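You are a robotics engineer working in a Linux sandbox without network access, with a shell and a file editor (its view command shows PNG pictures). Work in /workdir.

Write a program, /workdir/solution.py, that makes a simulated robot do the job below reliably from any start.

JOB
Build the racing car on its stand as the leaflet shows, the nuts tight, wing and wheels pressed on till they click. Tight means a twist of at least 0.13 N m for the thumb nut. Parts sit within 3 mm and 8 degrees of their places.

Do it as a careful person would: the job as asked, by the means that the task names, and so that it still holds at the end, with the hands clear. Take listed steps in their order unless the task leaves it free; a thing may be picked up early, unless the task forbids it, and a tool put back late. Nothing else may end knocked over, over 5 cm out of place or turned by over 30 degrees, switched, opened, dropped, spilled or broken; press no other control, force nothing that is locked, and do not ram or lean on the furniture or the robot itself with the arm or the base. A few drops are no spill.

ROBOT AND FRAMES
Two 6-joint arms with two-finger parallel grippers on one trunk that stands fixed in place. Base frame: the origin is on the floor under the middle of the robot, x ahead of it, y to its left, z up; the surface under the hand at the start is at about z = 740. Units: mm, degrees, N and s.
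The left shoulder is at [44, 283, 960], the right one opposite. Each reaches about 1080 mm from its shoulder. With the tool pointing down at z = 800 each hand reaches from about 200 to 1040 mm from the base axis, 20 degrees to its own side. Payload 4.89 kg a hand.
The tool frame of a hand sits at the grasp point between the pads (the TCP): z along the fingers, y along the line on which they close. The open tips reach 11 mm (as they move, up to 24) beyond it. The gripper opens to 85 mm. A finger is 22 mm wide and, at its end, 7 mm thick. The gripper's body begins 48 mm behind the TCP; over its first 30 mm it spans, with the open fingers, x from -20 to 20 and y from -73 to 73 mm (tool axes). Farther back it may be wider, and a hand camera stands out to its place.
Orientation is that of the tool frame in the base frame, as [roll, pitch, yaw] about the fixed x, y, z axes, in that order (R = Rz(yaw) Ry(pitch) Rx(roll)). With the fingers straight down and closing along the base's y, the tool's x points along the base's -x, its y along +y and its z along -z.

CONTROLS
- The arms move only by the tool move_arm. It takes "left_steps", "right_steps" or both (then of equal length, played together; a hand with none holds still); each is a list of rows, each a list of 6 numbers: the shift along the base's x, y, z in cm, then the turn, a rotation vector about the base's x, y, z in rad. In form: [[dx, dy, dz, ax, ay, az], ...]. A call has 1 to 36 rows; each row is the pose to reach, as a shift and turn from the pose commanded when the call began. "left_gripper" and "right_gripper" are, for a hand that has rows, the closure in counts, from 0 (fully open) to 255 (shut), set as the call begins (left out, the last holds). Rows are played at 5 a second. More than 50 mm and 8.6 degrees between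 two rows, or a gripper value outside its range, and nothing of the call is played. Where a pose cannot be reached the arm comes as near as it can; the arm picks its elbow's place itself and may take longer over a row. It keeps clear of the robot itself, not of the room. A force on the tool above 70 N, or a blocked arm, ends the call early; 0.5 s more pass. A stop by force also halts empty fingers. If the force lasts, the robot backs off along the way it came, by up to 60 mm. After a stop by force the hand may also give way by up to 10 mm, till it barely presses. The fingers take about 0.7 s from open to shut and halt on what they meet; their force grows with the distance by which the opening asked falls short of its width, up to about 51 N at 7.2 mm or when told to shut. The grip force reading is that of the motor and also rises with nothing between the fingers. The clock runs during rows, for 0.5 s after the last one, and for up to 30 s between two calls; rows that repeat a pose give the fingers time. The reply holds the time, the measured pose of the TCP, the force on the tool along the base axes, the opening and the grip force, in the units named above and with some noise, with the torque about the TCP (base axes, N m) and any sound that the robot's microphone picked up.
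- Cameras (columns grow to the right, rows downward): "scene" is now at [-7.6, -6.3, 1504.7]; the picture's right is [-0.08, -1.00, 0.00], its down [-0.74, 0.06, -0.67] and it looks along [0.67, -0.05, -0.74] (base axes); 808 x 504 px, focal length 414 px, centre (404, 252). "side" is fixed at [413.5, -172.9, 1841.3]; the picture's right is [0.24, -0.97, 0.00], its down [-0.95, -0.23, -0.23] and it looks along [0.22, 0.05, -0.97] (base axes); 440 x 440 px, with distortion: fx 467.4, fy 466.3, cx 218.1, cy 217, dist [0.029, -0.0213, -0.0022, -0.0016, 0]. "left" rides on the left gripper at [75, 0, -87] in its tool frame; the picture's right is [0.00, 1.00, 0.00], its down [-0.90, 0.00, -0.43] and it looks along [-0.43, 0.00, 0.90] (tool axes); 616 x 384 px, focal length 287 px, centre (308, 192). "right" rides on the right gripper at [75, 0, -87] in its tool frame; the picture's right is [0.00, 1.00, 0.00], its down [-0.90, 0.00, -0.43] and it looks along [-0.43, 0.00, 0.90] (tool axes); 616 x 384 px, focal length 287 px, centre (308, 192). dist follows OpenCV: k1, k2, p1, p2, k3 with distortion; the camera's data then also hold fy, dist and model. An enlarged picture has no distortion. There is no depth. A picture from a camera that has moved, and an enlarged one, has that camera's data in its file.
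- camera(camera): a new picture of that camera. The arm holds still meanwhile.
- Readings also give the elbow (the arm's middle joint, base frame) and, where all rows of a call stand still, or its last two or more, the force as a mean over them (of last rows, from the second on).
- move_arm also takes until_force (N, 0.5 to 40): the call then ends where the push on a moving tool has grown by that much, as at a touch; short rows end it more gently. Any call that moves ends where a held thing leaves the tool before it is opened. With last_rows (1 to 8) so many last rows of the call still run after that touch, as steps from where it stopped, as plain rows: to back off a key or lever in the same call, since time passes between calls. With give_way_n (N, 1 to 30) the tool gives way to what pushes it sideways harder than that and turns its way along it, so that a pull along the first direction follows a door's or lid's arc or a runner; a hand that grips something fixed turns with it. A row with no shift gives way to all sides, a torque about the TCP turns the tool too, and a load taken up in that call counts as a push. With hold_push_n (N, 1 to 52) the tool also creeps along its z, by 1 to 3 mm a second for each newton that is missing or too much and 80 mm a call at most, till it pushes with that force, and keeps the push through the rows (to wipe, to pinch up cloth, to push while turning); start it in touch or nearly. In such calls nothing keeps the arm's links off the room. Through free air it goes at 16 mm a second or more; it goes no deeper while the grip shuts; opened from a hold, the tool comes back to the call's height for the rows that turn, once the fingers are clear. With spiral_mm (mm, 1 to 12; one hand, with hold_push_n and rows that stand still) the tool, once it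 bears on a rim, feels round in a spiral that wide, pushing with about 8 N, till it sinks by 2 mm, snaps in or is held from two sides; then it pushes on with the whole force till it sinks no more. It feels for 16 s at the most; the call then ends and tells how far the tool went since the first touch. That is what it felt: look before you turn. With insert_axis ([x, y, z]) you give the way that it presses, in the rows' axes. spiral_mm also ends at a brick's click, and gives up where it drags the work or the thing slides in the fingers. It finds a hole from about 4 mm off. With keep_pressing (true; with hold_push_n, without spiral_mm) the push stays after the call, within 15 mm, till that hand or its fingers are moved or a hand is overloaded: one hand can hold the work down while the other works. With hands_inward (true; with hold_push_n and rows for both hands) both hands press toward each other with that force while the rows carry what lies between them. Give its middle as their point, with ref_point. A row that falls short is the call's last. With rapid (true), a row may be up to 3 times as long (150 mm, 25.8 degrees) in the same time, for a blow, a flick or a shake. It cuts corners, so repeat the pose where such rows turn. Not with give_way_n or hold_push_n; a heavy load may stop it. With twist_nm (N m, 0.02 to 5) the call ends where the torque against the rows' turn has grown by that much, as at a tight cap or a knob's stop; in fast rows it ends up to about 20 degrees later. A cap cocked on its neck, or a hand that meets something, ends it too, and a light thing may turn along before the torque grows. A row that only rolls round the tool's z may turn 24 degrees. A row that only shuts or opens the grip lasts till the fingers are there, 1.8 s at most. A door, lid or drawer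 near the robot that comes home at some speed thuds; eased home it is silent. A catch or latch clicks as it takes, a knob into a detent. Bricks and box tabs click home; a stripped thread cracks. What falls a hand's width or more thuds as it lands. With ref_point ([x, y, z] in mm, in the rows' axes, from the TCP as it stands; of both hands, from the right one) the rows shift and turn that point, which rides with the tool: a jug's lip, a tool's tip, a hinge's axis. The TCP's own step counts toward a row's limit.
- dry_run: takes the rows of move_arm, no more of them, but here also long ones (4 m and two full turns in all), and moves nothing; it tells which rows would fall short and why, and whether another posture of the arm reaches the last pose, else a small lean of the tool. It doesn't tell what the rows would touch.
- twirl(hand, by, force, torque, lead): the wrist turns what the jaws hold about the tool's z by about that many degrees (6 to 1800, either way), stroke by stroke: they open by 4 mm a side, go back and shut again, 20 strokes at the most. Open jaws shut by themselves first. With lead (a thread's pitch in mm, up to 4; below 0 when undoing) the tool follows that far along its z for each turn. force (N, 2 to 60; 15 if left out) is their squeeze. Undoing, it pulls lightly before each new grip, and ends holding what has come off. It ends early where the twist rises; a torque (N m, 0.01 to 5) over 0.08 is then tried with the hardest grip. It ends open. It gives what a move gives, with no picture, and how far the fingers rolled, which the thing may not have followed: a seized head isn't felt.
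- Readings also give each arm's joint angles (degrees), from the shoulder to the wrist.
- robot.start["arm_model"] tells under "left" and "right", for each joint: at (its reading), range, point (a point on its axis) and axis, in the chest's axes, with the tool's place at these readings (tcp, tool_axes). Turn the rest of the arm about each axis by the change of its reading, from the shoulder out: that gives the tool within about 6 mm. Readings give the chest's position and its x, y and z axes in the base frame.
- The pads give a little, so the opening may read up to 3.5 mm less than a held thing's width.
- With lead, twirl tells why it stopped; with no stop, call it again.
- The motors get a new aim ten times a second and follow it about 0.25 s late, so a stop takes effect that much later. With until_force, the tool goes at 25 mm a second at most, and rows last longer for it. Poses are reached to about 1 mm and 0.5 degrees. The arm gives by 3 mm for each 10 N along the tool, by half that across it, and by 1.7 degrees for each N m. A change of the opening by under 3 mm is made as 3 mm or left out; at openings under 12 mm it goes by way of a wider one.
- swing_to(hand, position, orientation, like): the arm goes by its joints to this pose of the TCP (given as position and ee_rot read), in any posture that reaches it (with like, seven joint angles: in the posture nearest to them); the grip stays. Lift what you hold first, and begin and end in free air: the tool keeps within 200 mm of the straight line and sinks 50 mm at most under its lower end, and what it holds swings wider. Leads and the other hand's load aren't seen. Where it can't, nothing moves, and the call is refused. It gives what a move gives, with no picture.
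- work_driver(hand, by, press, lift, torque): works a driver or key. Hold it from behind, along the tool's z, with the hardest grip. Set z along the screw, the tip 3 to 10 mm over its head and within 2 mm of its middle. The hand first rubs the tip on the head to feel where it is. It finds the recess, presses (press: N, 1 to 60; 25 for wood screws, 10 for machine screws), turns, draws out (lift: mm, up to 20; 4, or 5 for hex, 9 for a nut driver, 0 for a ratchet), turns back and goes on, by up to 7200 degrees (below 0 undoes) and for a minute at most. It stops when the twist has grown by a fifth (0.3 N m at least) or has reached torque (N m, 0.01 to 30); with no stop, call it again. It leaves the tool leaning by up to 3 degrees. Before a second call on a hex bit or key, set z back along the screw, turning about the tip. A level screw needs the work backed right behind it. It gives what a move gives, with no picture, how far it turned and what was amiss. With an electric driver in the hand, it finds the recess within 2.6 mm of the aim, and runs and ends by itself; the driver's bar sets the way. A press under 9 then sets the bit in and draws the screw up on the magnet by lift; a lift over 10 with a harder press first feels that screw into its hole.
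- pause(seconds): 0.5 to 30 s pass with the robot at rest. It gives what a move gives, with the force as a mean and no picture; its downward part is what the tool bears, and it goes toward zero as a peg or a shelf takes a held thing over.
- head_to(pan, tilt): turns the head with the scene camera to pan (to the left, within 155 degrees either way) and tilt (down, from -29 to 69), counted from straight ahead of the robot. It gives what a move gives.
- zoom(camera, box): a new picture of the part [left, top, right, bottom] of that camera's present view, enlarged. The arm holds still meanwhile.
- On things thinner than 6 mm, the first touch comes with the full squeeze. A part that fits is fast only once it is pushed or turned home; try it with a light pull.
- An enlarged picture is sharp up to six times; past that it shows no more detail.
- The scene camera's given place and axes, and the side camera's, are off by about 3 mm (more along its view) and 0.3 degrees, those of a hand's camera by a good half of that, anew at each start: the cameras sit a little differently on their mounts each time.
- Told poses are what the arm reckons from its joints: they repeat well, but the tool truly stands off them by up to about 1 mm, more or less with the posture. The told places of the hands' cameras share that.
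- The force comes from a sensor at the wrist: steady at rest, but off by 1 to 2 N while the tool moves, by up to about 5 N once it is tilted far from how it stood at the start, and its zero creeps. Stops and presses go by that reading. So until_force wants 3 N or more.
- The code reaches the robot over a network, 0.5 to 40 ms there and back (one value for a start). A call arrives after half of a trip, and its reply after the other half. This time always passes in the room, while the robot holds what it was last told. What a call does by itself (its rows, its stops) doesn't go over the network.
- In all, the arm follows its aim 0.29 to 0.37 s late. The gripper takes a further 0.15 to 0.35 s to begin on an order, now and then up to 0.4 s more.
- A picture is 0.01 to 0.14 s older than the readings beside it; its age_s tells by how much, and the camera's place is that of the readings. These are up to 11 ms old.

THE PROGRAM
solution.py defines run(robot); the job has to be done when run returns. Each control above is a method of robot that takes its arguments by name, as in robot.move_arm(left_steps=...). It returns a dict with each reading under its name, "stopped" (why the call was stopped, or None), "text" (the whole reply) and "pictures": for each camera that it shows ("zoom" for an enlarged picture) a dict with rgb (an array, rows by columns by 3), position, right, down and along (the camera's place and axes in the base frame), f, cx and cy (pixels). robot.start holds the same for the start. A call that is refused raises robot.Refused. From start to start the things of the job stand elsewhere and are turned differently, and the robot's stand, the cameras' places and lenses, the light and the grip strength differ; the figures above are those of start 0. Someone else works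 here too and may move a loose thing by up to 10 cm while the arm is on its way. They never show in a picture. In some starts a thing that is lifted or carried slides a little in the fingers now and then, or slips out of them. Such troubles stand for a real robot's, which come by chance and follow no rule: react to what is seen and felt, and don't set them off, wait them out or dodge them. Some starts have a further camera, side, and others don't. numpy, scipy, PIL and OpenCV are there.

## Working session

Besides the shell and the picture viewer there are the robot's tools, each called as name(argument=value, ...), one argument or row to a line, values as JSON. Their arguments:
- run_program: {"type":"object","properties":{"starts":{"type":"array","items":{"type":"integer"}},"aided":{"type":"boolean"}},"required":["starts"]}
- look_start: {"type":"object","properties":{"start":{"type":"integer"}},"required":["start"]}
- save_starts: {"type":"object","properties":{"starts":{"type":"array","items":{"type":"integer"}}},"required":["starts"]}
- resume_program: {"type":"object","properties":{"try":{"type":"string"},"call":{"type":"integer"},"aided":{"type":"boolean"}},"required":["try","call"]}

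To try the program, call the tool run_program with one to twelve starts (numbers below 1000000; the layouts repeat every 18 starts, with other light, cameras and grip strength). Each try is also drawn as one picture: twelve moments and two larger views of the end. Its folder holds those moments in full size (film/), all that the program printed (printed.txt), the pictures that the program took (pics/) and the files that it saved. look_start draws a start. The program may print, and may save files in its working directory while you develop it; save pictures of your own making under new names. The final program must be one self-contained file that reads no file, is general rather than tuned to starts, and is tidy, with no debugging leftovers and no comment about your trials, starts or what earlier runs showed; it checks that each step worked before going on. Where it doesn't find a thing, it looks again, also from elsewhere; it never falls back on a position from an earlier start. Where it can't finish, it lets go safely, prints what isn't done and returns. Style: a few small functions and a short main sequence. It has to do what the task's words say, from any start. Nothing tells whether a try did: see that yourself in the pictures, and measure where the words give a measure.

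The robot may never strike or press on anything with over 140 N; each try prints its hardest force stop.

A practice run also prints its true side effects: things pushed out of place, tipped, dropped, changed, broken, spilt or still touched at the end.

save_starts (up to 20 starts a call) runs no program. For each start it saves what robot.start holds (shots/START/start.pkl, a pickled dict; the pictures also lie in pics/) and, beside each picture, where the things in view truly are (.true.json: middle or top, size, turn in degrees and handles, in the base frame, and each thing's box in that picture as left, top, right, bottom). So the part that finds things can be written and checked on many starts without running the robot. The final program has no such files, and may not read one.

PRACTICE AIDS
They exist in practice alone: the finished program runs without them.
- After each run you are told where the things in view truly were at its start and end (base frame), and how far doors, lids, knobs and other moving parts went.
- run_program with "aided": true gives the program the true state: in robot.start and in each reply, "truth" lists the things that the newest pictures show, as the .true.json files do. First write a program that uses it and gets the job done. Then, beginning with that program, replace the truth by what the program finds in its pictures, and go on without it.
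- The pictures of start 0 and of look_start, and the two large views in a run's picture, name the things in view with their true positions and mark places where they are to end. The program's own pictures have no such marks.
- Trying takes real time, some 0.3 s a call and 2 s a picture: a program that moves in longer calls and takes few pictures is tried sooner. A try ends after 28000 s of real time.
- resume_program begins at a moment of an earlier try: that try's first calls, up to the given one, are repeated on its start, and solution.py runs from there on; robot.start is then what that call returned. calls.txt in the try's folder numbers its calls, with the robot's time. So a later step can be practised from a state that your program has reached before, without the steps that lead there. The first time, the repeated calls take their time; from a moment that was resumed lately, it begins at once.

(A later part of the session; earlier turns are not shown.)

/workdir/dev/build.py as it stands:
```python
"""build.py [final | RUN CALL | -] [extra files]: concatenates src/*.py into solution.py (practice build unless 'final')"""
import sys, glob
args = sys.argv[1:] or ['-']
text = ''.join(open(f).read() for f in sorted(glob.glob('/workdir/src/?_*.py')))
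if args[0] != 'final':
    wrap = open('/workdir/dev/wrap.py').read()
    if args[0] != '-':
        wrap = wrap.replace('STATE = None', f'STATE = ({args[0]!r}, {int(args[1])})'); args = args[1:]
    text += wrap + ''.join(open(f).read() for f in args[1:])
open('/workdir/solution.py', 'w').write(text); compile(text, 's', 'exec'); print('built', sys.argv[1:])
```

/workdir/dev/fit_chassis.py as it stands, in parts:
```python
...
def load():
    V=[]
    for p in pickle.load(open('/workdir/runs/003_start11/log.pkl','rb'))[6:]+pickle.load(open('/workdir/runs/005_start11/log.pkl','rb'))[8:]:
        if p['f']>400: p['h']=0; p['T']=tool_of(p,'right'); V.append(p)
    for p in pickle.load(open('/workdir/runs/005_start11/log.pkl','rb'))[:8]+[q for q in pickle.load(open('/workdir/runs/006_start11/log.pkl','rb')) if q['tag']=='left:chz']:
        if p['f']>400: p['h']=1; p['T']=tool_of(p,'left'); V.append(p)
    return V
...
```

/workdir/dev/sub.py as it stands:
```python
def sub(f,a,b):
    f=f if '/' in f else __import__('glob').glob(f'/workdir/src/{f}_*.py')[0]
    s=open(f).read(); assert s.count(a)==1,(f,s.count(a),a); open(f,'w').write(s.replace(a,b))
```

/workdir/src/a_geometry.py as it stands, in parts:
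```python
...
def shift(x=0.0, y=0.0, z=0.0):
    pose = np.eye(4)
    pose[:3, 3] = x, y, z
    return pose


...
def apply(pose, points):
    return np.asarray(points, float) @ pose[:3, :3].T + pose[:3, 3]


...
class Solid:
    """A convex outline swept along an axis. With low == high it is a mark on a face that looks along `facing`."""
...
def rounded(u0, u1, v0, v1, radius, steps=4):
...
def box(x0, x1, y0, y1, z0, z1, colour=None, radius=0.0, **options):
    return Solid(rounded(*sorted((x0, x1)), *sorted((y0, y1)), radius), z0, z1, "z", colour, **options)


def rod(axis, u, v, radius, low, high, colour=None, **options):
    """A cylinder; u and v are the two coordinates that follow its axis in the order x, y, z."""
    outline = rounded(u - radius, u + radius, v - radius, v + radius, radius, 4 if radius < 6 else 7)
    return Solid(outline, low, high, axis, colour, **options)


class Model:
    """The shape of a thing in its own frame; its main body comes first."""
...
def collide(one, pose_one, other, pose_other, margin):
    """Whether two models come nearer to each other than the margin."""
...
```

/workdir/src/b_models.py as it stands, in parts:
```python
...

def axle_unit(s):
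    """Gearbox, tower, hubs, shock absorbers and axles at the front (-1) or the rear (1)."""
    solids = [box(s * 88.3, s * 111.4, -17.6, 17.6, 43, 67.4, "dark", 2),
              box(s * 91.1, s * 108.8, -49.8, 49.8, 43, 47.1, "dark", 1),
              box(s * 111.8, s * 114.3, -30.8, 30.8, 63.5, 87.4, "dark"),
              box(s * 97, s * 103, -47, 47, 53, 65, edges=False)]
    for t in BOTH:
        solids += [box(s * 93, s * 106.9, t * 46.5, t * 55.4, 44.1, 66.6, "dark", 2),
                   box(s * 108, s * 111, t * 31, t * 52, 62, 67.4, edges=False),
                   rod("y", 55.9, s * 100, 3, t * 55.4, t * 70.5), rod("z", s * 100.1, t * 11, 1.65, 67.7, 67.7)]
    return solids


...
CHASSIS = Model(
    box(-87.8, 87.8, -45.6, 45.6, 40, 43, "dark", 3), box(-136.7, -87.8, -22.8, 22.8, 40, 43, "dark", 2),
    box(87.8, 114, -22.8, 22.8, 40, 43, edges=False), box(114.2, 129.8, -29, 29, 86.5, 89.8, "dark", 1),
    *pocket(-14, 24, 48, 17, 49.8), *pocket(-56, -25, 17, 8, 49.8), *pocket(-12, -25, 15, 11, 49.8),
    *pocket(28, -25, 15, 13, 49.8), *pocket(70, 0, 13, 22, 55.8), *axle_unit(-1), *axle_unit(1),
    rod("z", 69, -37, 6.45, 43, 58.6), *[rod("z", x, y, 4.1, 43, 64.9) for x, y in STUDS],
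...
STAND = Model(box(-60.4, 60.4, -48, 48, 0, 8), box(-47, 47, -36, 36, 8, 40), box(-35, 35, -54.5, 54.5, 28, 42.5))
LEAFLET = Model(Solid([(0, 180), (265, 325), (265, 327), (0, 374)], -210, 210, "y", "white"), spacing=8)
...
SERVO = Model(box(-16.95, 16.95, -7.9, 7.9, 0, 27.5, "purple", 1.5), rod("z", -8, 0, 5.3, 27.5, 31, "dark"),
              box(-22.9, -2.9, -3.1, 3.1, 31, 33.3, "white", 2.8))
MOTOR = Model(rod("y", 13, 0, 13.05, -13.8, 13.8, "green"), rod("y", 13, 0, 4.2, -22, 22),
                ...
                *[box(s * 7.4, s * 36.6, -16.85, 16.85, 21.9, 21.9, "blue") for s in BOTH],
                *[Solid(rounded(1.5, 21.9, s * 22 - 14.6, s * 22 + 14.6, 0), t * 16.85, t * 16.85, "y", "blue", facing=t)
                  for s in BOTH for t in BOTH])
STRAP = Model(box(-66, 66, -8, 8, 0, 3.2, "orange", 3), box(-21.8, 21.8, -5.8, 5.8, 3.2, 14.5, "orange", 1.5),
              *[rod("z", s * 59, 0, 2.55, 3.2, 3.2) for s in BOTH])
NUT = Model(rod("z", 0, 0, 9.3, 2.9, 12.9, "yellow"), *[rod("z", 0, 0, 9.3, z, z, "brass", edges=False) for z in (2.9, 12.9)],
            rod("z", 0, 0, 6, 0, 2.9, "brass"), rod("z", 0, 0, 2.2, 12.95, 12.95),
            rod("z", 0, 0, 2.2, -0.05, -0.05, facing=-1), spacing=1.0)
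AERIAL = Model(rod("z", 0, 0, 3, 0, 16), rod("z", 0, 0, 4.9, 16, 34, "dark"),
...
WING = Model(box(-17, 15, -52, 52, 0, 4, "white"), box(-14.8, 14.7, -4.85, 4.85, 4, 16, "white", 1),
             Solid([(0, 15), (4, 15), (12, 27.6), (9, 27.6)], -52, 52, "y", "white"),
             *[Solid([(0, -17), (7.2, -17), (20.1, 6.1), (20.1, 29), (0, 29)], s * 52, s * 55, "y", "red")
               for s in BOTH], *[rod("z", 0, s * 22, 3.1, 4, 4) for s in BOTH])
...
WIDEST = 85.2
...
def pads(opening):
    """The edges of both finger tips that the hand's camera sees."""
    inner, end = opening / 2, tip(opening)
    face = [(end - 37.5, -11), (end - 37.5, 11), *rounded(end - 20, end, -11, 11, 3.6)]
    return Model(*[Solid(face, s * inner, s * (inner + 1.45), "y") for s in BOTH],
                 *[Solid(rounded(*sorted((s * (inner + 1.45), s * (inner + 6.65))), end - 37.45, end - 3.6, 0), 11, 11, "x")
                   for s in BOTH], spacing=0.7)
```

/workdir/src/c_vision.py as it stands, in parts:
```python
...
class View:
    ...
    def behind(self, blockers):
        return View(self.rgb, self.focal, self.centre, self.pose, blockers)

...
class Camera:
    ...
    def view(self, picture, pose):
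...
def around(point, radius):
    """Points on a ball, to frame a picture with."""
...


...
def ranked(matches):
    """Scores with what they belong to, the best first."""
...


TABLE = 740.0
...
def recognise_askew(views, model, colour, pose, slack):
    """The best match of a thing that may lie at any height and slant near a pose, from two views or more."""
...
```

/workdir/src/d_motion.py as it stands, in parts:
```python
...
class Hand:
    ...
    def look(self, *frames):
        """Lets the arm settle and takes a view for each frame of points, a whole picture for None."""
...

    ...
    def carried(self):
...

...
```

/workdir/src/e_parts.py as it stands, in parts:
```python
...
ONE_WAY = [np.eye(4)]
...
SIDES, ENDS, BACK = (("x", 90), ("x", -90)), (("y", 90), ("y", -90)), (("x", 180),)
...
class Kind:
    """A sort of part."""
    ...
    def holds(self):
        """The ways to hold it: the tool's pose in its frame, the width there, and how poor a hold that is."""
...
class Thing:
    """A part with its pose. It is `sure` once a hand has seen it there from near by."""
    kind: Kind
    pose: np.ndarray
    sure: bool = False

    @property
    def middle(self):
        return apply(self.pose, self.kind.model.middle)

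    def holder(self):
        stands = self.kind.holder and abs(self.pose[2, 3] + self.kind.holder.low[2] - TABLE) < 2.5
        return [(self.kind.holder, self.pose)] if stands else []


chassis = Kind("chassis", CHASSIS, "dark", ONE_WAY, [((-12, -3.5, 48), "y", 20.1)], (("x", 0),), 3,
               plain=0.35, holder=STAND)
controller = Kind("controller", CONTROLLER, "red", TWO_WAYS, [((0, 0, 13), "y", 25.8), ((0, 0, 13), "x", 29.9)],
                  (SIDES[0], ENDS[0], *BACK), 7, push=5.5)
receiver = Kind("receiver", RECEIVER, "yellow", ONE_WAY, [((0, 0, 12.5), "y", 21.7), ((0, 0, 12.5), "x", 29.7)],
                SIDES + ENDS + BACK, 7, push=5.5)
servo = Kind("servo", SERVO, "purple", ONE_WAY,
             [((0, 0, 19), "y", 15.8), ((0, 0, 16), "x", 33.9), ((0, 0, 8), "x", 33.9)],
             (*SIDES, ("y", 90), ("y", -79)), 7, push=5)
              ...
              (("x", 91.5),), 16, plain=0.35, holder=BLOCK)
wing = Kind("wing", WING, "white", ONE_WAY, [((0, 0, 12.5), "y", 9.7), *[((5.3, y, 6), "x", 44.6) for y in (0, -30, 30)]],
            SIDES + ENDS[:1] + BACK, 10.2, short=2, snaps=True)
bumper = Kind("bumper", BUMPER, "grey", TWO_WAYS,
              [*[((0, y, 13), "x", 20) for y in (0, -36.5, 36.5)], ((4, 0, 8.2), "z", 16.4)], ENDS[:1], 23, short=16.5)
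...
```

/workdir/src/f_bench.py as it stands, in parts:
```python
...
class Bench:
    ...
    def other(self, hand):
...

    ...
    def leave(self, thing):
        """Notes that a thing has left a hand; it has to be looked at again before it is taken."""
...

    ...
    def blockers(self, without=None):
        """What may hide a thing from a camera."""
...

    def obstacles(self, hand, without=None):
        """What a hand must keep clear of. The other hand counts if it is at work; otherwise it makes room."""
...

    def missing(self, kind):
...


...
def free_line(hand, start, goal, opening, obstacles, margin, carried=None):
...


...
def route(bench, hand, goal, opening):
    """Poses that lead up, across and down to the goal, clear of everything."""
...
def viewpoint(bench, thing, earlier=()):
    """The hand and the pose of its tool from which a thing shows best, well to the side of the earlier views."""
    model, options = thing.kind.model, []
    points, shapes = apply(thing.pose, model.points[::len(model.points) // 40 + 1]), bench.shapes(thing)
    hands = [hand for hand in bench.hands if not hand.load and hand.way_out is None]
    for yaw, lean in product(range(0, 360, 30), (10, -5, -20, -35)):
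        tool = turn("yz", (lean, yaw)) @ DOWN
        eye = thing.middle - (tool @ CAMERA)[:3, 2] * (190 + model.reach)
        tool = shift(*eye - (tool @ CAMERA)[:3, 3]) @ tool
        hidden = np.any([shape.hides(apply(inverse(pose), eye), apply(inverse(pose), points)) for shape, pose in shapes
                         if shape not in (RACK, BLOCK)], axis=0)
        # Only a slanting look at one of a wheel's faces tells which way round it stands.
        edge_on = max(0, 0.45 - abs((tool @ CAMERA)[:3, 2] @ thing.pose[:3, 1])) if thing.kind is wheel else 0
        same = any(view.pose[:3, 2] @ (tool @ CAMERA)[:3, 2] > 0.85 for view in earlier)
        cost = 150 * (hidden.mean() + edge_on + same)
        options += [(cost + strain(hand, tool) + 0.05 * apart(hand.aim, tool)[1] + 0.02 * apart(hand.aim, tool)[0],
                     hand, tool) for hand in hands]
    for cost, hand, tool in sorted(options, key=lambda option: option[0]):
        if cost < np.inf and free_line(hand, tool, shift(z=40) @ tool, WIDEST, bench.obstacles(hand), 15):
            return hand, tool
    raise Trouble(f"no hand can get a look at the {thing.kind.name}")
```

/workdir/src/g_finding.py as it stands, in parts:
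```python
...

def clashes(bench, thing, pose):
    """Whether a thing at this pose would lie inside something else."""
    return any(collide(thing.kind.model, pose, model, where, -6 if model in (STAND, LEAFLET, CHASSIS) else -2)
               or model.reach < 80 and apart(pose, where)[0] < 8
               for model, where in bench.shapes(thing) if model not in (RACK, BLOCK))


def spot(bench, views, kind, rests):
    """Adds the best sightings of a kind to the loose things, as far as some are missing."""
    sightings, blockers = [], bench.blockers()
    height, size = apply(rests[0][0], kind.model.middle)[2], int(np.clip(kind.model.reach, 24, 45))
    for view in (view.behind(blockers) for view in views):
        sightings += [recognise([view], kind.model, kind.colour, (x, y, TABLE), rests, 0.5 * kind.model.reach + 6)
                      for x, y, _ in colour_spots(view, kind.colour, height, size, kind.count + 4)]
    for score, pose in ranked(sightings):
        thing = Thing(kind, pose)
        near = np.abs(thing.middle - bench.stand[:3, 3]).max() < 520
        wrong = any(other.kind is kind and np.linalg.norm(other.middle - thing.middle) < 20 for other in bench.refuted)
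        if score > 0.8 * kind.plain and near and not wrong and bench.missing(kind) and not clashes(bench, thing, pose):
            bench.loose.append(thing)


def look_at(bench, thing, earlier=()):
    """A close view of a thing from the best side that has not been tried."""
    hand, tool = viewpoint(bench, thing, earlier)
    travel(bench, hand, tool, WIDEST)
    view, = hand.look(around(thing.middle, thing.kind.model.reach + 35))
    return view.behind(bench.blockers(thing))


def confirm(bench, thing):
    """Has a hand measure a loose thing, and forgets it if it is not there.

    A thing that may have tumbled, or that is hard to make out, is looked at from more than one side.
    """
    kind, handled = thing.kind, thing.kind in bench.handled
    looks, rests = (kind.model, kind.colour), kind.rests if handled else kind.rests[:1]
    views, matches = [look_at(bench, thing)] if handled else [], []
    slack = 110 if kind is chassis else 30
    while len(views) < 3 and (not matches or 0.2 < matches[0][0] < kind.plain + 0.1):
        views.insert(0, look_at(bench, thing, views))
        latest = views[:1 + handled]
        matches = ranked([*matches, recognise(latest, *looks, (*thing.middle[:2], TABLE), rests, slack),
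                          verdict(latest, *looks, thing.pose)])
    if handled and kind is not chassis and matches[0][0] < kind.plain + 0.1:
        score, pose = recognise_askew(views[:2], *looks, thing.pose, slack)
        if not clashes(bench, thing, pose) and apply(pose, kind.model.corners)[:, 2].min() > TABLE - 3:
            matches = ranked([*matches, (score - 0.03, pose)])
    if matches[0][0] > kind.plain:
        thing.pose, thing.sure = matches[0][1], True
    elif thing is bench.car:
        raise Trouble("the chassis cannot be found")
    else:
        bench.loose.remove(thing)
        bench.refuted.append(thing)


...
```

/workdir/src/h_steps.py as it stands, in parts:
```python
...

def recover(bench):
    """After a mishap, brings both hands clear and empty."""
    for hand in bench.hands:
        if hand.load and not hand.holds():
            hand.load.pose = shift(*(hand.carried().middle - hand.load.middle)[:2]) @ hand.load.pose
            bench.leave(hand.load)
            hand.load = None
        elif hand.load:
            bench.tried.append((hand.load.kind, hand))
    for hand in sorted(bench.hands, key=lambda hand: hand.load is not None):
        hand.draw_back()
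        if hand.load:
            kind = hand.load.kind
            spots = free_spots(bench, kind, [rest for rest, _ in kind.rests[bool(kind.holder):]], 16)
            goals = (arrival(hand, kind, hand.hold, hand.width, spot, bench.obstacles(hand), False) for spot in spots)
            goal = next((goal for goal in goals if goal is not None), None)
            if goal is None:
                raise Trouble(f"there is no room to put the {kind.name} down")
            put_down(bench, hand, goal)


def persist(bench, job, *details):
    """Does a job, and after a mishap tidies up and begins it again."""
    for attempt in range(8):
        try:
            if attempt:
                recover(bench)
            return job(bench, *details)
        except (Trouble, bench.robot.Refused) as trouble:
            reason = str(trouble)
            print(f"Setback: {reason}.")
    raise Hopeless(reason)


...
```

View /tmp/a.png

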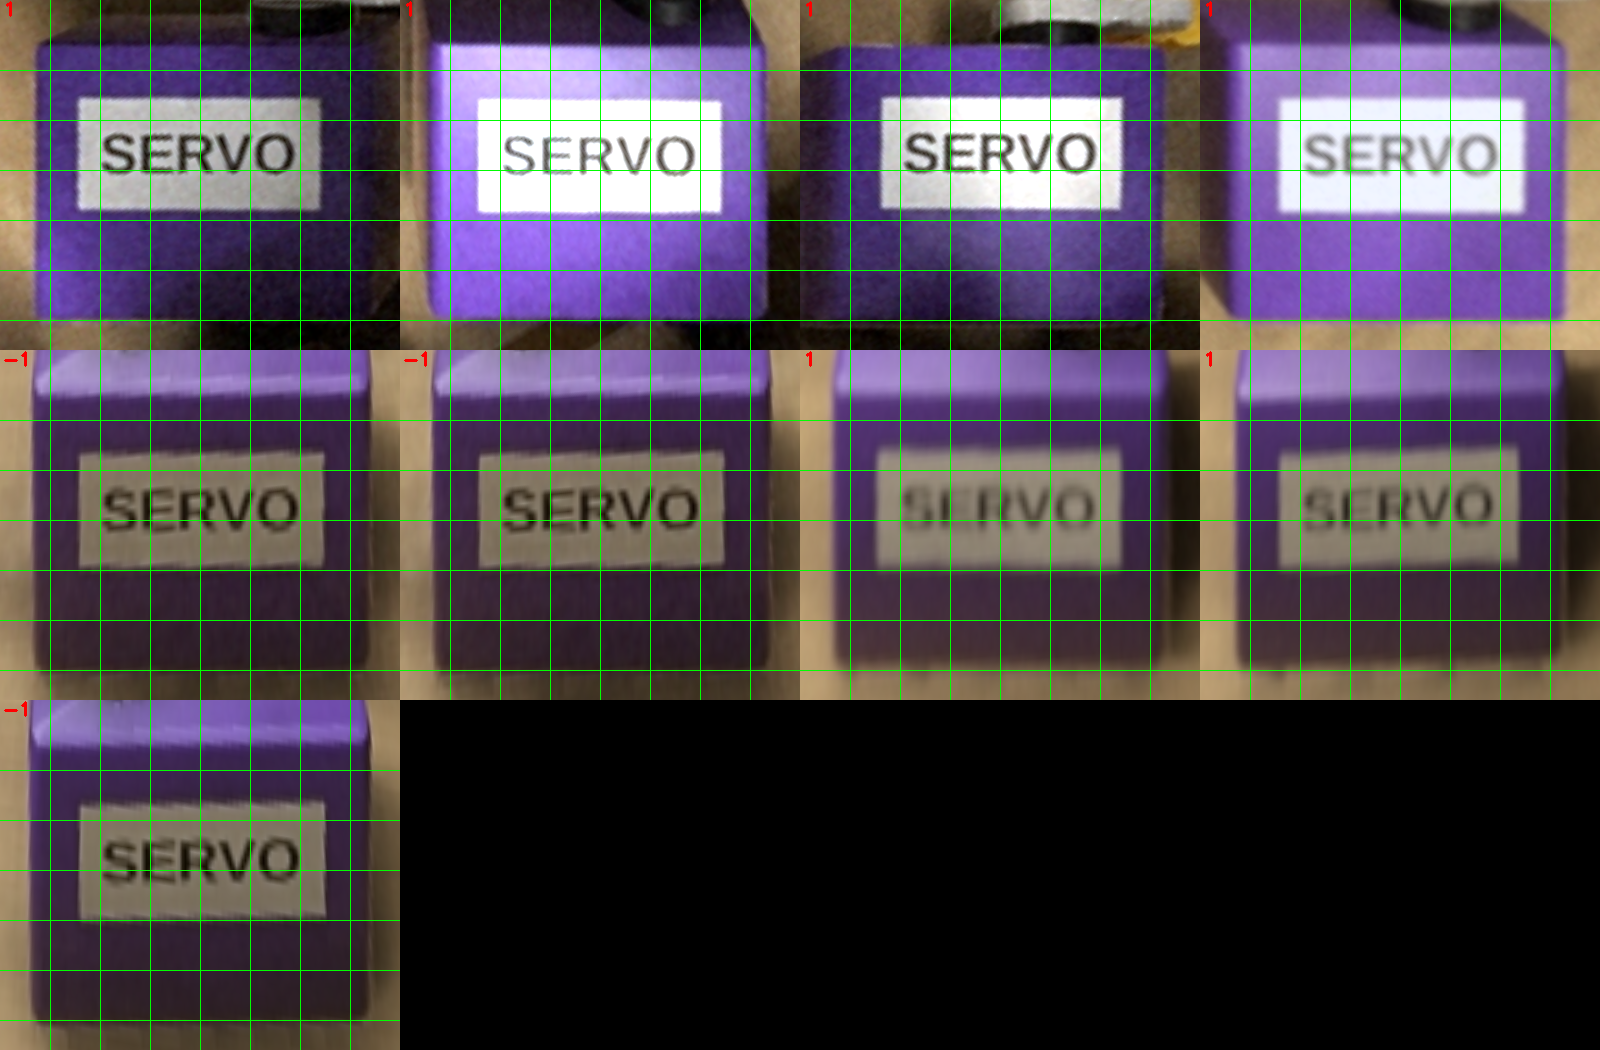

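```bash
cd /workdir/dev; cat > /tmp/e.py <<'E'
from sub import sub
sub('b','''              box(-22.9, -2.9, -3.1, 3.1, 31, 33.3, "white", 2.8))''','''              box(-22.9, -2.9, -3.1, 3.1, 31, 33.3, "white", 2.8), *labels(-12.1, 12.1, 7.9, 10.9, 22, "metal"))''')
sub('b','''                *[Solid(rounded(1.5, 21.9, s * 22 - 14.6, s * 22 + 14.6, 0), t * 16.85, t * 16.85, "y", "blue", facing=t)
                  for s in BOTH for t in BOTH])''','''                *labels(-36.6, -7.4, 16.85, 1.5, 21.9, "blue"), *labels(7.4, 36.6, 16.85, 1.5, 21.9, "blue"))''')
sub('b','''def axle_unit(s):''','''def labels(x0, x1, half_y, z0, z1, colour):
    """Patches of a colour on both sides of a part."""
    return [Solid(rounded(z0, z1, x0, x1, 0), s * half_y, s * half_y, "y", colour, facing=s) for s in BOTH]


def axle_unit(s):''')
sub('b','''NUT = Model(rod("z", 0, 0, 9.3, 2.9, 12.9, "yellow"), *[rod("z", 0, 0, 9.3, z, z, "brass", edges=False) for z in (2.9, 12.9)],
            rod("z", 0, 0, 6, 0, 2.9, "brass"), rod("z", 0, 0, 2.2, 12.95, 12.95),
            rod("z", 0, 0, 2.2, -0.05, -0.05, facing=-1), spacing=1.0)''','''NUT = Model(rod("z", 0, 0, 9.3, 2.9, 12.9, "yellow"),
            *[rod("z", 0, 0, 9.3, z, z, "brass", edges=False) for z in (2.9, 12.9)], rod("z", 0, 0, 6, 0, 2.9, "brass"),
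            rod("z", 0, 0, 2.2, 12.95, 12.95), rod("z", 0, 0, 2.2, -0.05, -0.05, facing=-1), spacing=1.0)''')
sub('b','''    return Model(*[Solid(face, s * inner, s * (inner + 1.45), "y") for s in BOTH],
                 *[Solid(rounded(*sorted((s * (inner + 1.45), s * (inner + 6.65))), end - 37.45, end - 3.6, 0), 11, 11, "x")
                   for s in BOTH], spacing=0.7)''','''    flanks = [rounded(*sorted((s * (inner + 1.45), s * (inner + 6.65))), end - 37.45, end - 3.6, 0) for s in BOTH]
    return Model(*[Solid(face, s * inner, s * (inner + 1.45), "y") for s in BOTH],
                 *[Solid(flank, 11, 11, "x") for flank in flanks], spacing=0.7)''')
# more grips for parts on their sides
sub('e','''TWO_WAYS, [((0, 0, 13), "y", 25.8), ((0, 0, 13), "x", 29.9)],
                  (SIDES[0]''','''TWO_WAYS,
                  [((0, 0, 13), "y", 25.8), ((0, 0, 13), "x", 29.9), ((0, 0, 11.4), "z", 22.7)],
                  (SIDES[0]''')
sub('e','''ONE_WAY, [((0, 0, 12.5), "y", 21.7), ((0, 0, 12.5), "x", 29.7)],
''','''ONE_WAY,
                [((0, 0, 12.5), "y", 21.7), ((0, 0, 12.5), "x", 29.7), ((0, 0, 9.3), "z", 18.6)],
''')
sub('e','''((0, 0, 8), "x", 33.9)],''','''((0, 0, 8), "x", 33.9), ((13, 0, 13.75), "z", 27.5)],''')
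sub('e','''wing = Kind("wing", WING, "white", ONE_WAY, [((0, 0, 12.5), "y", 9.7), *[((5.3, y, 6), "x", 44.6) for y in (0, -30, 30)]],
''','''wing = Kind("wing", WING, "white", ONE_WAY,
            [((0, 0, 12.5), "y", 9.7), *[((5.3, y, 6), "x", 44.6) for y in (0, -30, 30)]],
''')
sub('e','''    def holder(self):
        stands''','''    @property
    def bottom(self):
        return apply(self.pose, self.kind.model.corners)[:, 2].min()

    def holder(self):
        stands''')
sub('f','''        if cost < np.inf and free_line(hand, tool, shift(z=40) @ tool, WIDEST, bench.obstacles(hand), 15):
            return hand, tool''','''        if cost < np.inf and free_line(hand, shift(z=40) @ tool, tool, WIDEST, bench.obstacles(hand), 12):
            with suppress(Trouble):
                route(bench, hand, tool, WIDEST)
                return hand, tool''')
sub('g','''def clashes(bench, thing, pose):
    """Whether a thing at this pose would lie inside something else."""
    return any(collide(thing.kind.model, pose, model, where, -6 if model in (STAND, LEAFLET, CHASSIS) else -2)
''','''def clashes(bench, thing, pose, depth):
    """Whether a thing at this pose would lie deeper than this inside something else."""
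    return any(collide(thing.kind.model, pose, model, where, -6 if model in (STAND, LEAFLET, CHASSIS) else -depth)
''')
sub('g','''        near = np.abs(thing.middle - bench.stand[:3, 3]).max() < 520
        wrong = any(other.kind is kind and np.linalg.norm(other.middle - thing.middle) < 20 for other in bench.refuted)
        if score > 0.8 * kind.plain and near and not wrong and bench.missing(kind) and not clashes(bench, thing, pose):
            bench.loose.append(thing)''','''        wrong = any(other.kind is kind and np.linalg.norm(other.middle - thing.middle) < 20 for other in bench.refuted)
        if score > 0.8 * needed(bench, thing) and bench.missing(kind) and not (wrong or clashes(bench, thing, pose, 2)):
            bench.loose.append(thing)''')
sub('g','''def spot(bench, views, kind, rests):''','''def needed(bench, thing):
    """The score from which a sighting counts; what lies far out may well belong to other work."""
    return thing.kind.plain + max(0, np.abs(thing.middle - bench.stand[:3, 3]).max() - 370) / 600


def spot(bench, views, kind, rests):''')
sub('g','''    view, = hand.look(around(thing.middle, thing.kind.model.reach + 35))
    return view.behind(bench.blockers(thing))''','''    view, = hand.look(around(thing.middle, 1.3 * thing.kind.model.reach + 30))
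    return view.behind(bench.blockers(thing))''')
sub('g','''    slack = 110 if kind is chassis else 30
    while len(views) < 3 and (not matches or 0.2 < matches[0][0] < kind.plain + 0.1):''','''    slack, least = 110 if kind is chassis else 25 + 0.3 * kind.model.reach, needed(bench, thing)
    while len(views) < 3 and (not matches or 0.2 < matches[0][0] < least + 0.1):''')
sub('g','''matches[0][0] < kind.plain + 0.1:
        score, pose = recognise_askew(views[:2], *looks, thing.pose, slack)
        if not clashes(bench, thing, pose) and apply(pose, kind.model.corners)[:, 2].min() > TABLE - 3:
            matches = ranked([*matches, (score - 0.03, pose)])
    if matches[0][0] > kind.plain:''','''matches[0][0] < least + 0.1:
        score, pose = recognise_askew(views[:2], *looks, thing.pose, slack)
        if not clashes(bench, thing, pose, 5) and Thing(kind, pose).bottom > TABLE - 3:
            matches = ranked([*matches, (score - 0.05, pose)])
    if matches[0][0] > least:''')
sub('h','''def recover(bench):
    """After a mishap, brings both hands clear and empty."""
    for hand in bench.hands:
        if hand.load and not hand.holds():
            hand.load.pose = shift(*(hand.carried().middle - hand.load.middle)[:2]) @ hand.load.pose
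            bench.leave(hand.load)
            hand.load = None''','''def fallen(bench, thing):
    """The pose in which a thing comes to rest if it falls straight down."""
    shapes = bench.shapes()
    while thing.bottom > TABLE + 1 and not any(collide(thing.kind.model, thing.pose, *shape, -1) for shape in shapes):
        thing.pose = shift(z=-1.5) @ thing.pose
    return thing.pose


def recover(bench):
    """After a mishap, brings both hands clear and empty."""
    for hand in bench.hands:
        if hand.load and not hand.holds():
            hand.load.pose = fallen(bench, hand.carried())
            bench.leave(hand.load)
            hand.load = None''')
sub('h','''    """Does a job, and after a mishap tidies up and begins it again."""
    for attempt in range(8):
        try:
            if attempt:
                recover(bench)
''','''    """Does a job. After a mishap it tidies up and begins again; after several it doubts where the parts lie."""
    for attempt in range(8):
        try:
            if attempt:
                recover(bench)
            if attempt in (2, 5):
                for thing in bench.loose:
                    thing.sure = False
''')
E
PYTHONPATH=.:$PYTHONPATH python3 /tmp/e.py && OMP_NUM_THREADS=1 python3 t_rec.py servo battery & 
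cd /workdir/dev; sleep 2; OMP_NUM_THREADS=1 python3 t_flip.py servo receiver controller; wait
```

```text
servo 1 90>0(45/45) OK0/0 || 90>0(30/60 h4) OK0/0 2s
servo 2 90>0(45/45) OK0/0 || 90>0(45/45) OK0/0 2s
servo 3 OK60/30 || OK60/30 1s
servo 4 OK49/30 || 79>0(34/45) OK0/0 2s
controller 1 OK60/30 || 90>0(30/60) OK0/0 3s
controller 2 OK60/30 || OK60/30 1s
steering servo 14 median 0.71 low: 013/3:207 0.25|0.71 tilt90, 045/36:43 0.66|0.38, 045/43:55 0.67|0.40, 014/3:52 0.69|0.44, 045/50:52 0.69|0.36 
    closest: 013/3:207 0.25|0.71 tilt90, 025/31:55 0.75|0.64, 016/3:52 0.70|0.45, 013/3:49 0.70|0.45
controller 3 180>90(30/60) OK60/30 || 180>90(30/60) OK60/30 6s
car battery 8 median 0.77 low: 045/36:67 0.62|0.40, 045/50:231 0.62|0.42, 045/43:67 0.65|0.45, 025/18:68 0.70|0.54, 025/31:68 0.77|0.50 
    closest: 025/18:68 0.70|0.54, 045/43:67 0.65|0.45, 045/50:231 0.62|0.42, 045/36:67 0.62|0.40
receiver 1 90>0(45/45) 0>0(0/0) OK0/0 || 90>0(30/60) OK0/0 4s
battery strap 13 median 0.81 low: 025/18:80 0.75|0.69, 045/36:80 0.76|0.71, 013/3:65 0.78|0.72, 014/3:68 0.78|0.76, 016/3:68 0.79|0.76 
    closest: 025/21:68 0.81|0.82 err10, 014/3:68 0.78|0.76, 016/3:68 0.79|0.76, 045/36:80 0.76|0.71
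receiver 2 90>0(45/45) 0>0(0/0) OK0/0 || 90>0(45/45) 0>0(0/0) OK0/0 4s
receiver 3 OK60/30 || OK60/30 0s
receiver 4 90>0(45/45) 0>0(0/0) OK0/0 || 90>0(45/45 h4) 0>0(0/0) OK0/0 5s
receiver 5 180>90(30/60) 90>0(30/60) OK30/30 || 180>90(30/60) 90>0(30/60) OK30/30 6s
```

```bash
cd /workdir; ls -la runs/045*/log.pkl; grep END runs/045*/log.txt; free -m; python3 dev/build.py -
```

```text
-rw-r--r-- 1 agent agent 96826252 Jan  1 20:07 runs/045_start36/log.pkl
-rw-r--r-- 1 agent agent 41409387 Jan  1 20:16 runs/045_start43/log.pkl
-rw-r--r-- 1 agent agent 53021969 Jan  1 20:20 runs/045_start50/log.pkl
-rw-r--r-- 1 agent agent 55628482 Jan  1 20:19 runs/045_start53/log.pkl
runs/045_start36/log.txt:[843 1541s] END real 1488 cpu 112
runs/045_start43/log.txt:[589 1191s] END real 2049 cpu 66
runs/045_start50/log.txt:[704 1348s] END real 2272 cpu 74
runs/045_start53/log.txt:[665 1383s] END real 2222 cpu 89
               total        used        free      shared  buff/cache   available
Mem:            3984         323        3222          13         671        3661
Swap:              0           0           0
built ['-']
```

run_program(
  starts=[54,55,56,58,59,60],
  aided=true,
)

```text
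start 54: the program ran to its end; ended at 1585 s after 860 calls; force stops 0; side effects: none; picture: runs/047_start54/film.png
truly, at the start (base frame, mm): car battery middle [737.0, 77.0, 751.0], turned -44.0 degrees; finned controller middle [511.0, -32.0, 751.0], turned -139.0 degrees; small receiver middle [562.0, -220.0, 749.0], turned 13.0 degrees; steering servo middle [855.0, -392.0, 757.0], turned -2.0 degrees; car motor middle [815.0, -192.0, 753.0], turned -21.0 degrees; battery strap middle [582.0, 250.0, 747.0], turned -102.0 degrees; front bumper middle [683.0, -237.0, 748.0], turned -101.0 degrees; aerial tube middle [644.0, -340.0, 808.0], turned -109.0 degrees; racing wheel middle [511.0, 125.0, 776.0], turned 20.0 degrees; racing wheel middle [534.0, 61.0, 776.0], turned -160.0 degrees; racing wheel middle [590.0, 153.0, 776.0], turned 20.0 degrees; racing wheel middle [613.0, 89.0, 776.0], turned -160.0 degrees; thumb nut middle [759.0, -160.0, 746.0], turned 83.0 degrees; rear wing middle [775.0, -328.0, 750.0], turned -91.0 degrees; aerial block middle [644.0, -340.0, 751.0], turned -109.0 degrees; propeller duct middle [645.0, -492.0, 754.0], turned -90.0 degrees
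truly, at the end (base frame, mm): car battery middle [704.0, -66.0, 794.0], turned -90.0 degrees; finned controller middle [745.0, -115.0, 794.0], turned -90.0 degrees; small receiver middle [706.0, -115.0, 792.0], turned -90.0 degrees; steering servo middle [658.0, -115.0, 800.0], turned -90.0 degrees; car motor middle [788.0, -90.0, 798.0], turned 90.0 degrees; battery strap middle [704.0, -66.0, 812.0], turned -90.0 degrees; front bumper middle [590.0, -91.0, 791.0], turned -91.0 degrees; aerial tube middle [787.0, -127.0, 843.0], turned -101.0 degrees; racing wheel middle [618.0, -22.0, 796.0], turned 0.0 degrees; racing wheel middle [818.0, -159.0, 796.0], turned 180.0 degrees; racing wheel middle [818.0, -22.0, 796.0], turned 0.0 degrees; racing wheel middle [618.0, -159.0, 796.0], turned 180.0 degrees; thumb nut middle [645.0, -66.0, 815.0], turned -89.0 degrees; thumb nut middle [763.0, -66.0, 815.0], turned 131.0 degrees; rear wing middle [848.0, -91.0, 840.0], turned -90.0 degrees; brown mailer right front ear middle [548.0, 549.0, 741.0], turned to -0.0 degrees (shut 90.0, open 0.0)
truly, parts that move: brown mailer right front ear turns from 90 (shut) to 0 (open) degrees: -0 at the start, -0 to -0 on the way, -0 at the end; brown mailer front wall turns from 90 (shut) to 0 (open) degrees: 0 at the start, 0 to 0 on the way, 0 at the end
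The car is built.

start 55: the program ran to its end; ended at 1814 s after 955 calls; force stops 0; side effects: none; picture: runs/047_start55/film.png
truly, at the start (base frame, mm): car battery middle [729.0, 116.0, 751.0], turned 113.0 degrees; finned controller middle [469.0, -42.0, 751.0], turned 171.0 degrees; small receiver middle [475.0, 12.0, 749.0], turned -53.0 degrees; steering servo middle [365.0, -286.0, 757.0], turned -121.0 degrees; car motor middle [612.0, 142.0, 753.0], turned -6.0 degrees; battery strap middle [753.0, -17.0, 747.0], turned -178.0 degrees; front bumper middle [581.0, -293.0, 748.0], turned -180.0 degrees; aerial tube middle [581.0, -188.0, 808.0], turned -80.0 degrees; racing wheel middle [449.0, 274.0, 776.0], turned 5.0 degrees; racing wheel middle [454.0, 206.0, 776.0], turned -175.0 degrees; racing wheel middle [533.0, 281.0, 776.0], turned 5.0 degrees; racing wheel middle [538.0, 213.0, 776.0], turned -175.0 degrees; thumb nut middle [541.0, 48.0, 746.0], turned 21.0 degrees; thumb nut middle [687.0, -115.0, 746.0], turned 106.0 degrees; rear wing middle [710.0, -199.0, 750.0], turned -98.0 degrees; car chassis middle [614.0, 10.0, 811.0], turned -90.0 degrees
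truly, at the end (base frame, mm): car battery middle [604.0, 34.0, 794.0], turned 90.0 degrees; finned controller middle [645.0, -14.0, 794.0], turned 90.0 degrees; small receiver middle [606.0, -15.0, 792.0], turned -90.0 degrees; steering servo middle [558.0, -15.0, 800.0], turned -90.0 degrees; car motor middle [687.0, 11.0, 798.0], turned 90.0 degrees; battery strap middle [603.0, 34.0, 812.0], turned -90.0 degrees; front bumper middle [490.0, 11.0, 791.0], turned -90.0 degrees; aerial tube middle [686.0, -26.0, 843.0], turned -78.0 degrees; racing wheel middle [517.0, 79.0, 796.0], turned 0.0 degrees; racing wheel middle [718.0, -58.0, 796.0], turned -180.0 degrees; racing wheel middle [717.0, 79.0, 796.0], turned 0.0 degrees; racing wheel middle [518.0, -59.0, 796.0], turned -180.0 degrees; thumb nut middle [662.0, 35.0, 815.0], turned -28.0 degrees; thumb nut middle [544.0, 34.0, 815.0], turned 127.0 degrees; rear wing middle [747.0, 11.0, 840.0], turned -90.0 degrees; propeller duct middle [545.0, -508.0, 754.0], turned -90.0 degrees
truly, parts that move: brown mailer right front ear turns from 90 (shut) to 0 (open) degrees: -0 at the start, -0 to -0 on the way, -0 at the end
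Setback: the fingers missed the thumb nut.
Setback: the fingers missed the thumb nut.
Setback: the fingers missed the thumb nut.
Setback: the fingers missed the thumb nut.
Setback: the fingers missed the thumb nut.
The car is built.

start 56: the program ran to its end; ended at 5362 s after 2671 calls; force stops 0; side effects: none; picture: runs/047_start56/film.png
truly, at the start (base frame, mm): car battery middle [630.0, 264.0, 751.0], turned 63.0 degrees; finned controller middle [706.0, -68.0, 751.0], turned -73.0 degrees; small receiver middle [511.0, -54.0, 749.0], turned -6.0 degrees; steering servo middle [874.0, -300.0, 757.0], turned 51.0 degrees; car motor middle [697.0, 33.0, 753.0], turned 97.0 degrees; battery strap middle [641.0, 157.0, 747.0], turned -135.0 degrees; front bumper middle [565.0, 39.0, 748.0], turned -170.0 degrees; aerial tube middle [604.0, -258.0, 808.0], turned -117.0 degrees; racing wheel middle [416.0, 203.0, 776.0], turned -6.0 degrees; racing wheel middle [409.0, 135.0, 776.0], turned 174.0 degrees; racing wheel middle [500.0, 194.0, 776.0], turned -6.0 degrees; racing wheel middle [492.0, 126.0, 776.0], turned 174.0 degrees; thumb nut middle [662.0, -125.0, 746.0], turned -63.0 degrees; thumb nut middle [698.0, -168.0, 746.0], turned -131.0 degrees; rear wing middle [610.0, -182.0, 750.0], turned 0.0 degrees; car chassis middle [614.0, -40.0, 811.0], turned -90.0 degrees
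truly, at the end (base frame, mm): car battery middle [603.0, -16.0, 794.0], turned 91.0 degrees; finned controller middle [646.0, -64.0, 794.0], turned -89.0 degrees; small receiver middle [606.0, -65.0, 793.0], turned -89.0 degrees; steering servo middle [559.0, -66.0, 800.0], turned -89.0 degrees; car motor middle [688.0, -39.0, 798.0], turned 90.0 degrees; battery strap middle [604.0, -16.0, 812.0], turned -89.0 degrees; front bumper middle [493.0, -47.0, 794.0], turned 91.0 degrees; aerial tube middle [687.0, -76.0, 843.0], turned 136.0 degrees; racing wheel middle [416.0, 203.0, 776.0], turned -6.0 degrees; racing wheel middle [409.0, 135.0, 776.0], turned 174.0 degrees; racing wheel middle [500.0, 194.0, 776.0], turned -6.0 degrees; racing wheel middle [492.0, 126.0, 776.0], turned 174.0 degrees; thumb nut middle [544.0, -17.0, 815.0], turned -115.0 degrees; thumb nut middle [662.0, -15.0, 815.0], turned -114.0 degrees; rear wing middle [748.0, -38.0, 840.0], turned -89.0 degrees; brown mailer right front ear middle [448.0, 599.0, 741.0], turned to -0.0 degrees (shut 90.0, open 0.0)
truly, parts that move: brown mailer right front ear turns from 90 (shut) to 0 (open) degrees: -0 at the start, -0 to -0 on the way, -0 at the end
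Setback: the aerial slipped out of the fingers.
Setback: the aerial does not go in.
Setback: the aerial slipped out of the fingers.
Setback: the aerial does not go in.
Setback: the wing slipped out of the fingers.
Setback: the bumper does not sit in its place.
Setback: the bumper cannot be found.
Setback: the bumper cannot be found.
Setback: the bumper cannot be found.
Setback: the bumper cannot be found.
Setback: the bumper cannot be found.
Setback: the bumper cannot be found.
Setback: the bumper cannot be found.
Stopped because the bumper cannot be found. Not done: bumper, wheel, wheel, wheel, wheel.

start 58: the program ran to its end; ended at 594 s after 367 calls; force stops 0; side effects: none; picture: runs/047_start58/film.png
truly, at the start (base frame, mm): car battery middle [867.0, 179.0, 751.0], turned 83.0 degrees; finned controller middle [781.0, -101.0, 751.0], turned -162.0 degrees; small receiver middle [881.0, 76.0, 749.0], turned 99.0 degrees; steering servo middle [652.0, -86.0, 757.0], turned -112.0 degrees; car motor middle [732.0, -82.0, 753.0], turned -97.0 degrees; battery strap middle [684.0, 188.0, 747.0], turned 114.0 degrees; front bumper middle [534.0, 150.0, 748.0], turned -33.0 degrees; aerial tube middle [755.0, -222.0, 808.0], turned -128.0 degrees; racing wheel middle [658.0, 348.0, 776.0], turned 0.0 degrees; racing wheel middle [657.0, 280.0, 776.0], turned 180.0 degrees; racing wheel middle [742.0, 347.0, 776.0], turned 0.0 degrees; racing wheel middle [741.0, 279.0, 776.0], turned 180.0 degrees; thumb nut middle [823.0, -236.0, 746.0], turned -101.0 degrees; thumb nut middle [474.0, -216.0, 746.0], turned 57.0 degrees; rear wing middle [904.0, -32.0, 750.0], turned -95.0 degrees; wheel board middle [698.0, 313.0, 746.0],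 turned -90.0 degrees
truly, at the end (base frame, mm): car battery middle [867.0, 179.0, 751.0], turned 83.0 degrees; finned controller middle [781.0, -101.0, 751.0], turned -162.0 degrees; small receiver middle [567.0, 240.0, 749.0], turned -90.0 degrees; steering servo middle [652.0, -86.0, 757.0], turned -112.0 degrees; car motor middle [732.0, -82.0, 753.0], turned -97.0 degrees; battery strap middle [684.0, 188.0, 747.0], turned 114.0 degrees; front bumper middle [534.0, 150.0, 748.0], turned -33.0 degrees; aerial tube middle [755.0, -222.0, 808.0], turned -128.0 degrees; racing wheel middle [658.0, 348.0, 776.0], turned 0.0 degrees; racing wheel middle [657.0, 280.0, 776.0], turned 180.0 degrees; racing wheel middle [742.0, 347.0, 776.0], turned 0.0 degrees; racing wheel middle [741.0, 279.0, 776.0], turned 180.0 degrees; thumb nut middle [823.0, -236.0, 746.0], turned -101.0 degrees; thumb nut middle [474.0, -216.0, 746.0], turned 57.0 degrees; rear wing middle [869.0, -106.0, 750.0], turned -95.0 degrees; brown mailer right front ear middle [598.0, 699.0, 741.0], turned to -0.0 degrees (shut 90.0, open 0.0)
truly, parts that move: brown mailer right front ear turns from 90 (shut) to 0 (open) degrees: -0 at the start, -0 to -0 on the way, -0 at the end
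Setback: the chassis slipped out of the fingers.
Setback: the wing is no longer where it was.
Setback: the chassis cannot be got at.
Setback: the chassis cannot be got at.
Setback: the chassis cannot be got at.
Setback: the chassis cannot be got at.
Setback: the chassis cannot be got at.
Setback: the chassis cannot be got at.
Setback: the chassis cannot be got at.
Setback: the chassis cannot be got at.
Stopped because the chassis cannot be got at. Not done: controller, receiver, servo, motor, battery, strap, thumb nut, thumb nut, aerial, wing, bumper, wheel, wheel, wheel, wheel.

start 59: the program ran to its end; ended at 1471 s after 765 calls; force stops 0; side effects: none; picture: runs/047_start59/film.png
truly, at the start (base frame, mm): car battery middle [838.0, 287.0, 751.0], turned 166.0 degrees; finned controller middle [618.0, -190.0, 751.0], turned -141.0 degrees; small receiver middle [474.0, -239.0, 749.0], turned -66.0 degrees; steering servo middle [551.0, -292.0, 757.0], turned 96.0 degrees; car motor middle [617.0, -126.0, 753.0], turned 138.0 degrees; battery strap middle [676.0, 310.0, 747.0], turned -76.0 degrees; front bumper middle [605.0, 80.0, 748.0], turned -177.0 degrees; aerial tube middle [701.0, -280.0, 808.0], turned -94.0 degrees; racing wheel middle [480.0, 274.0, 776.0], turned -17.0 degrees; racing wheel middle [460.0, 209.0, 776.0], turned 163.0 degrees; racing wheel middle [561.0, 249.0, 776.0], turned -17.0 degrees; racing wheel middle [541.0, 184.0, 776.0], turned 163.0 degrees; thumb nut middle [780.0, -47.0, 746.0], turned -168.0 degrees; thumb nut middle [407.0, -107.0, 746.0], turned -42.0 degrees; rear wing middle [701.0, -180.0, 750.0], turned 99.0 degrees; car chassis middle [664.0, 10.0, 811.0], turned -90.0 degrees
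truly, at the end (base frame, mm): car battery middle [653.0, 35.0, 794.0], turned 90.0 degrees; finned controller middle [695.0, -14.0, 794.0], turned -90.0 degrees; small receiver middle [655.0, -15.0, 792.0], turned -90.0 degrees; steering servo middle [608.0, -14.0, 800.0], turned -90.0 degrees; car motor middle [737.0, 10.0, 798.0], turned 90.0 degrees; battery strap middle [653.0, 34.0, 812.0], turned -90.0 degrees; front bumper middle [539.0, 11.0, 791.0], turned 91.0 degrees; aerial tube middle [736.0, -27.0, 843.0], turned -74.0 degrees; racing wheel middle [767.0, 79.0, 796.0], turned 0.0 degrees; racing wheel middle [567.0, -58.0, 796.0], turned 180.0 degrees; racing wheel middle [567.0, 80.0, 796.0], turned 0.0 degrees; racing wheel middle [767.0, -59.0, 796.0], turned 180.0 degrees; thumb nut middle [712.0, 34.0, 815.0], turned -153.0 degrees; thumb nut middle [594.0, 35.0, 815.0], turned -57.0 degrees; rear wing middle [797.0, 10.0, 840.0], turned -90.0 degrees; brown mailer right front ear middle [498.0, 649.0, 741.0], turned to -0.0 degrees (shut 90.0, open 0.0)
truly, parts that move: brown mailer right front ear turns from 90 (shut) to 0 (open) degrees: -0 at the start, -0 to -0 on the way, -0 at the end
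Setback: the fingers missed the thumb nut.
The car is built.

start 60: the program ran to its end; ended at 1470 s after 742 calls; force stops 0; side effects: none; picture: runs/047_start60/film.png
truly, at the start (base frame, mm): car battery middle [923.0, 290.0, 751.0], turned 144.0 degrees; finned controller middle [518.0, -209.0, 751.0], turned -124.0 degrees; small receiver middle [614.0, -204.0, 749.0], turned 103.0 degrees; steering servo middle [718.0, -152.0, 757.0], turned -115.0 degrees; car motor middle [767.0, 35.0, 753.0], turned 42.0 degrees; battery strap middle [793.0, 219.0, 747.0], turned 150.0 degrees; front bumper middle [613.0, -134.0, 748.0], turned -153.0 degrees; aerial tube middle [782.0, -338.0, 808.0], turned -93.0 degrees; racing wheel middle [531.0, 193.0, 776.0], turned -4.0 degrees; racing wheel middle [527.0, 125.0, 776.0], turned 176.0 degrees; racing wheel middle [615.0, 188.0, 776.0], turned -4.0 degrees; racing wheel middle [611.0, 120.0, 776.0], turned 176.0 degrees; thumb nut middle [671.0, -34.0, 746.0], turned 174.0 degrees; thumb nut middle [999.0, -289.0, 746.0], turned 115.0 degrees; rear wing middle [803.0, -242.0, 750.0], turned 89.0 degrees; aerial block middle [782.0, -338.0, 751.0], turned -93.0 degrees
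truly, at the end (base frame, mm): car battery middle [752.0, -16.0, 794.0], turned 90.0 degrees; finned controller middle [795.0, -66.0, 794.0], turned -90.0 degrees; small receiver middle [755.0, -66.0, 792.0], turned -90.0 degrees; steering servo middle [708.0, -66.0, 800.0], turned -90.0 degrees; car motor middle [836.0, -41.0, 797.0], turned 90.0 degrees; battery strap middle [753.0, -16.0, 812.0], turned 90.0 degrees; front bumper middle [638.0, -41.0, 791.0], turned 90.0 degrees; aerial tube middle [836.0, -77.0, 843.0], turned -81.0 degrees; racing wheel middle [866.0, 28.0, 796.0], turned 0.0 degrees; racing wheel middle [666.0, -109.0, 796.0], turned 180.0 degrees; racing wheel middle [666.0, 28.0, 796.0], turned 0.0 degrees; racing wheel middle [866.0, -109.0, 796.0], turned 180.0 degrees; thumb nut middle [693.0, -16.0, 815.0], turned 148.0 degrees; thumb nut middle [811.0, -17.0, 815.0], turned 131.0 degrees; rear wing middle [896.0, -41.0, 840.0], turned -90.0 degrees; brown mailer right front ear middle [598.0, 599.0, 741.0], turned to -0.0 degrees (shut 90.0, open 0.0)
truly, parts that move: brown mailer right front ear turns from 90 (shut) to 0 (open) degrees: -0 at the start, -0 to -0 on the way, -0 at the end; brown mailer front wall turns from 90 (shut) to 0 (open) degrees: 0 at the start, 0 to 0 on the way, 0 at the end
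Setback: the thumb nut is no longer where it was.
The car is built.
```

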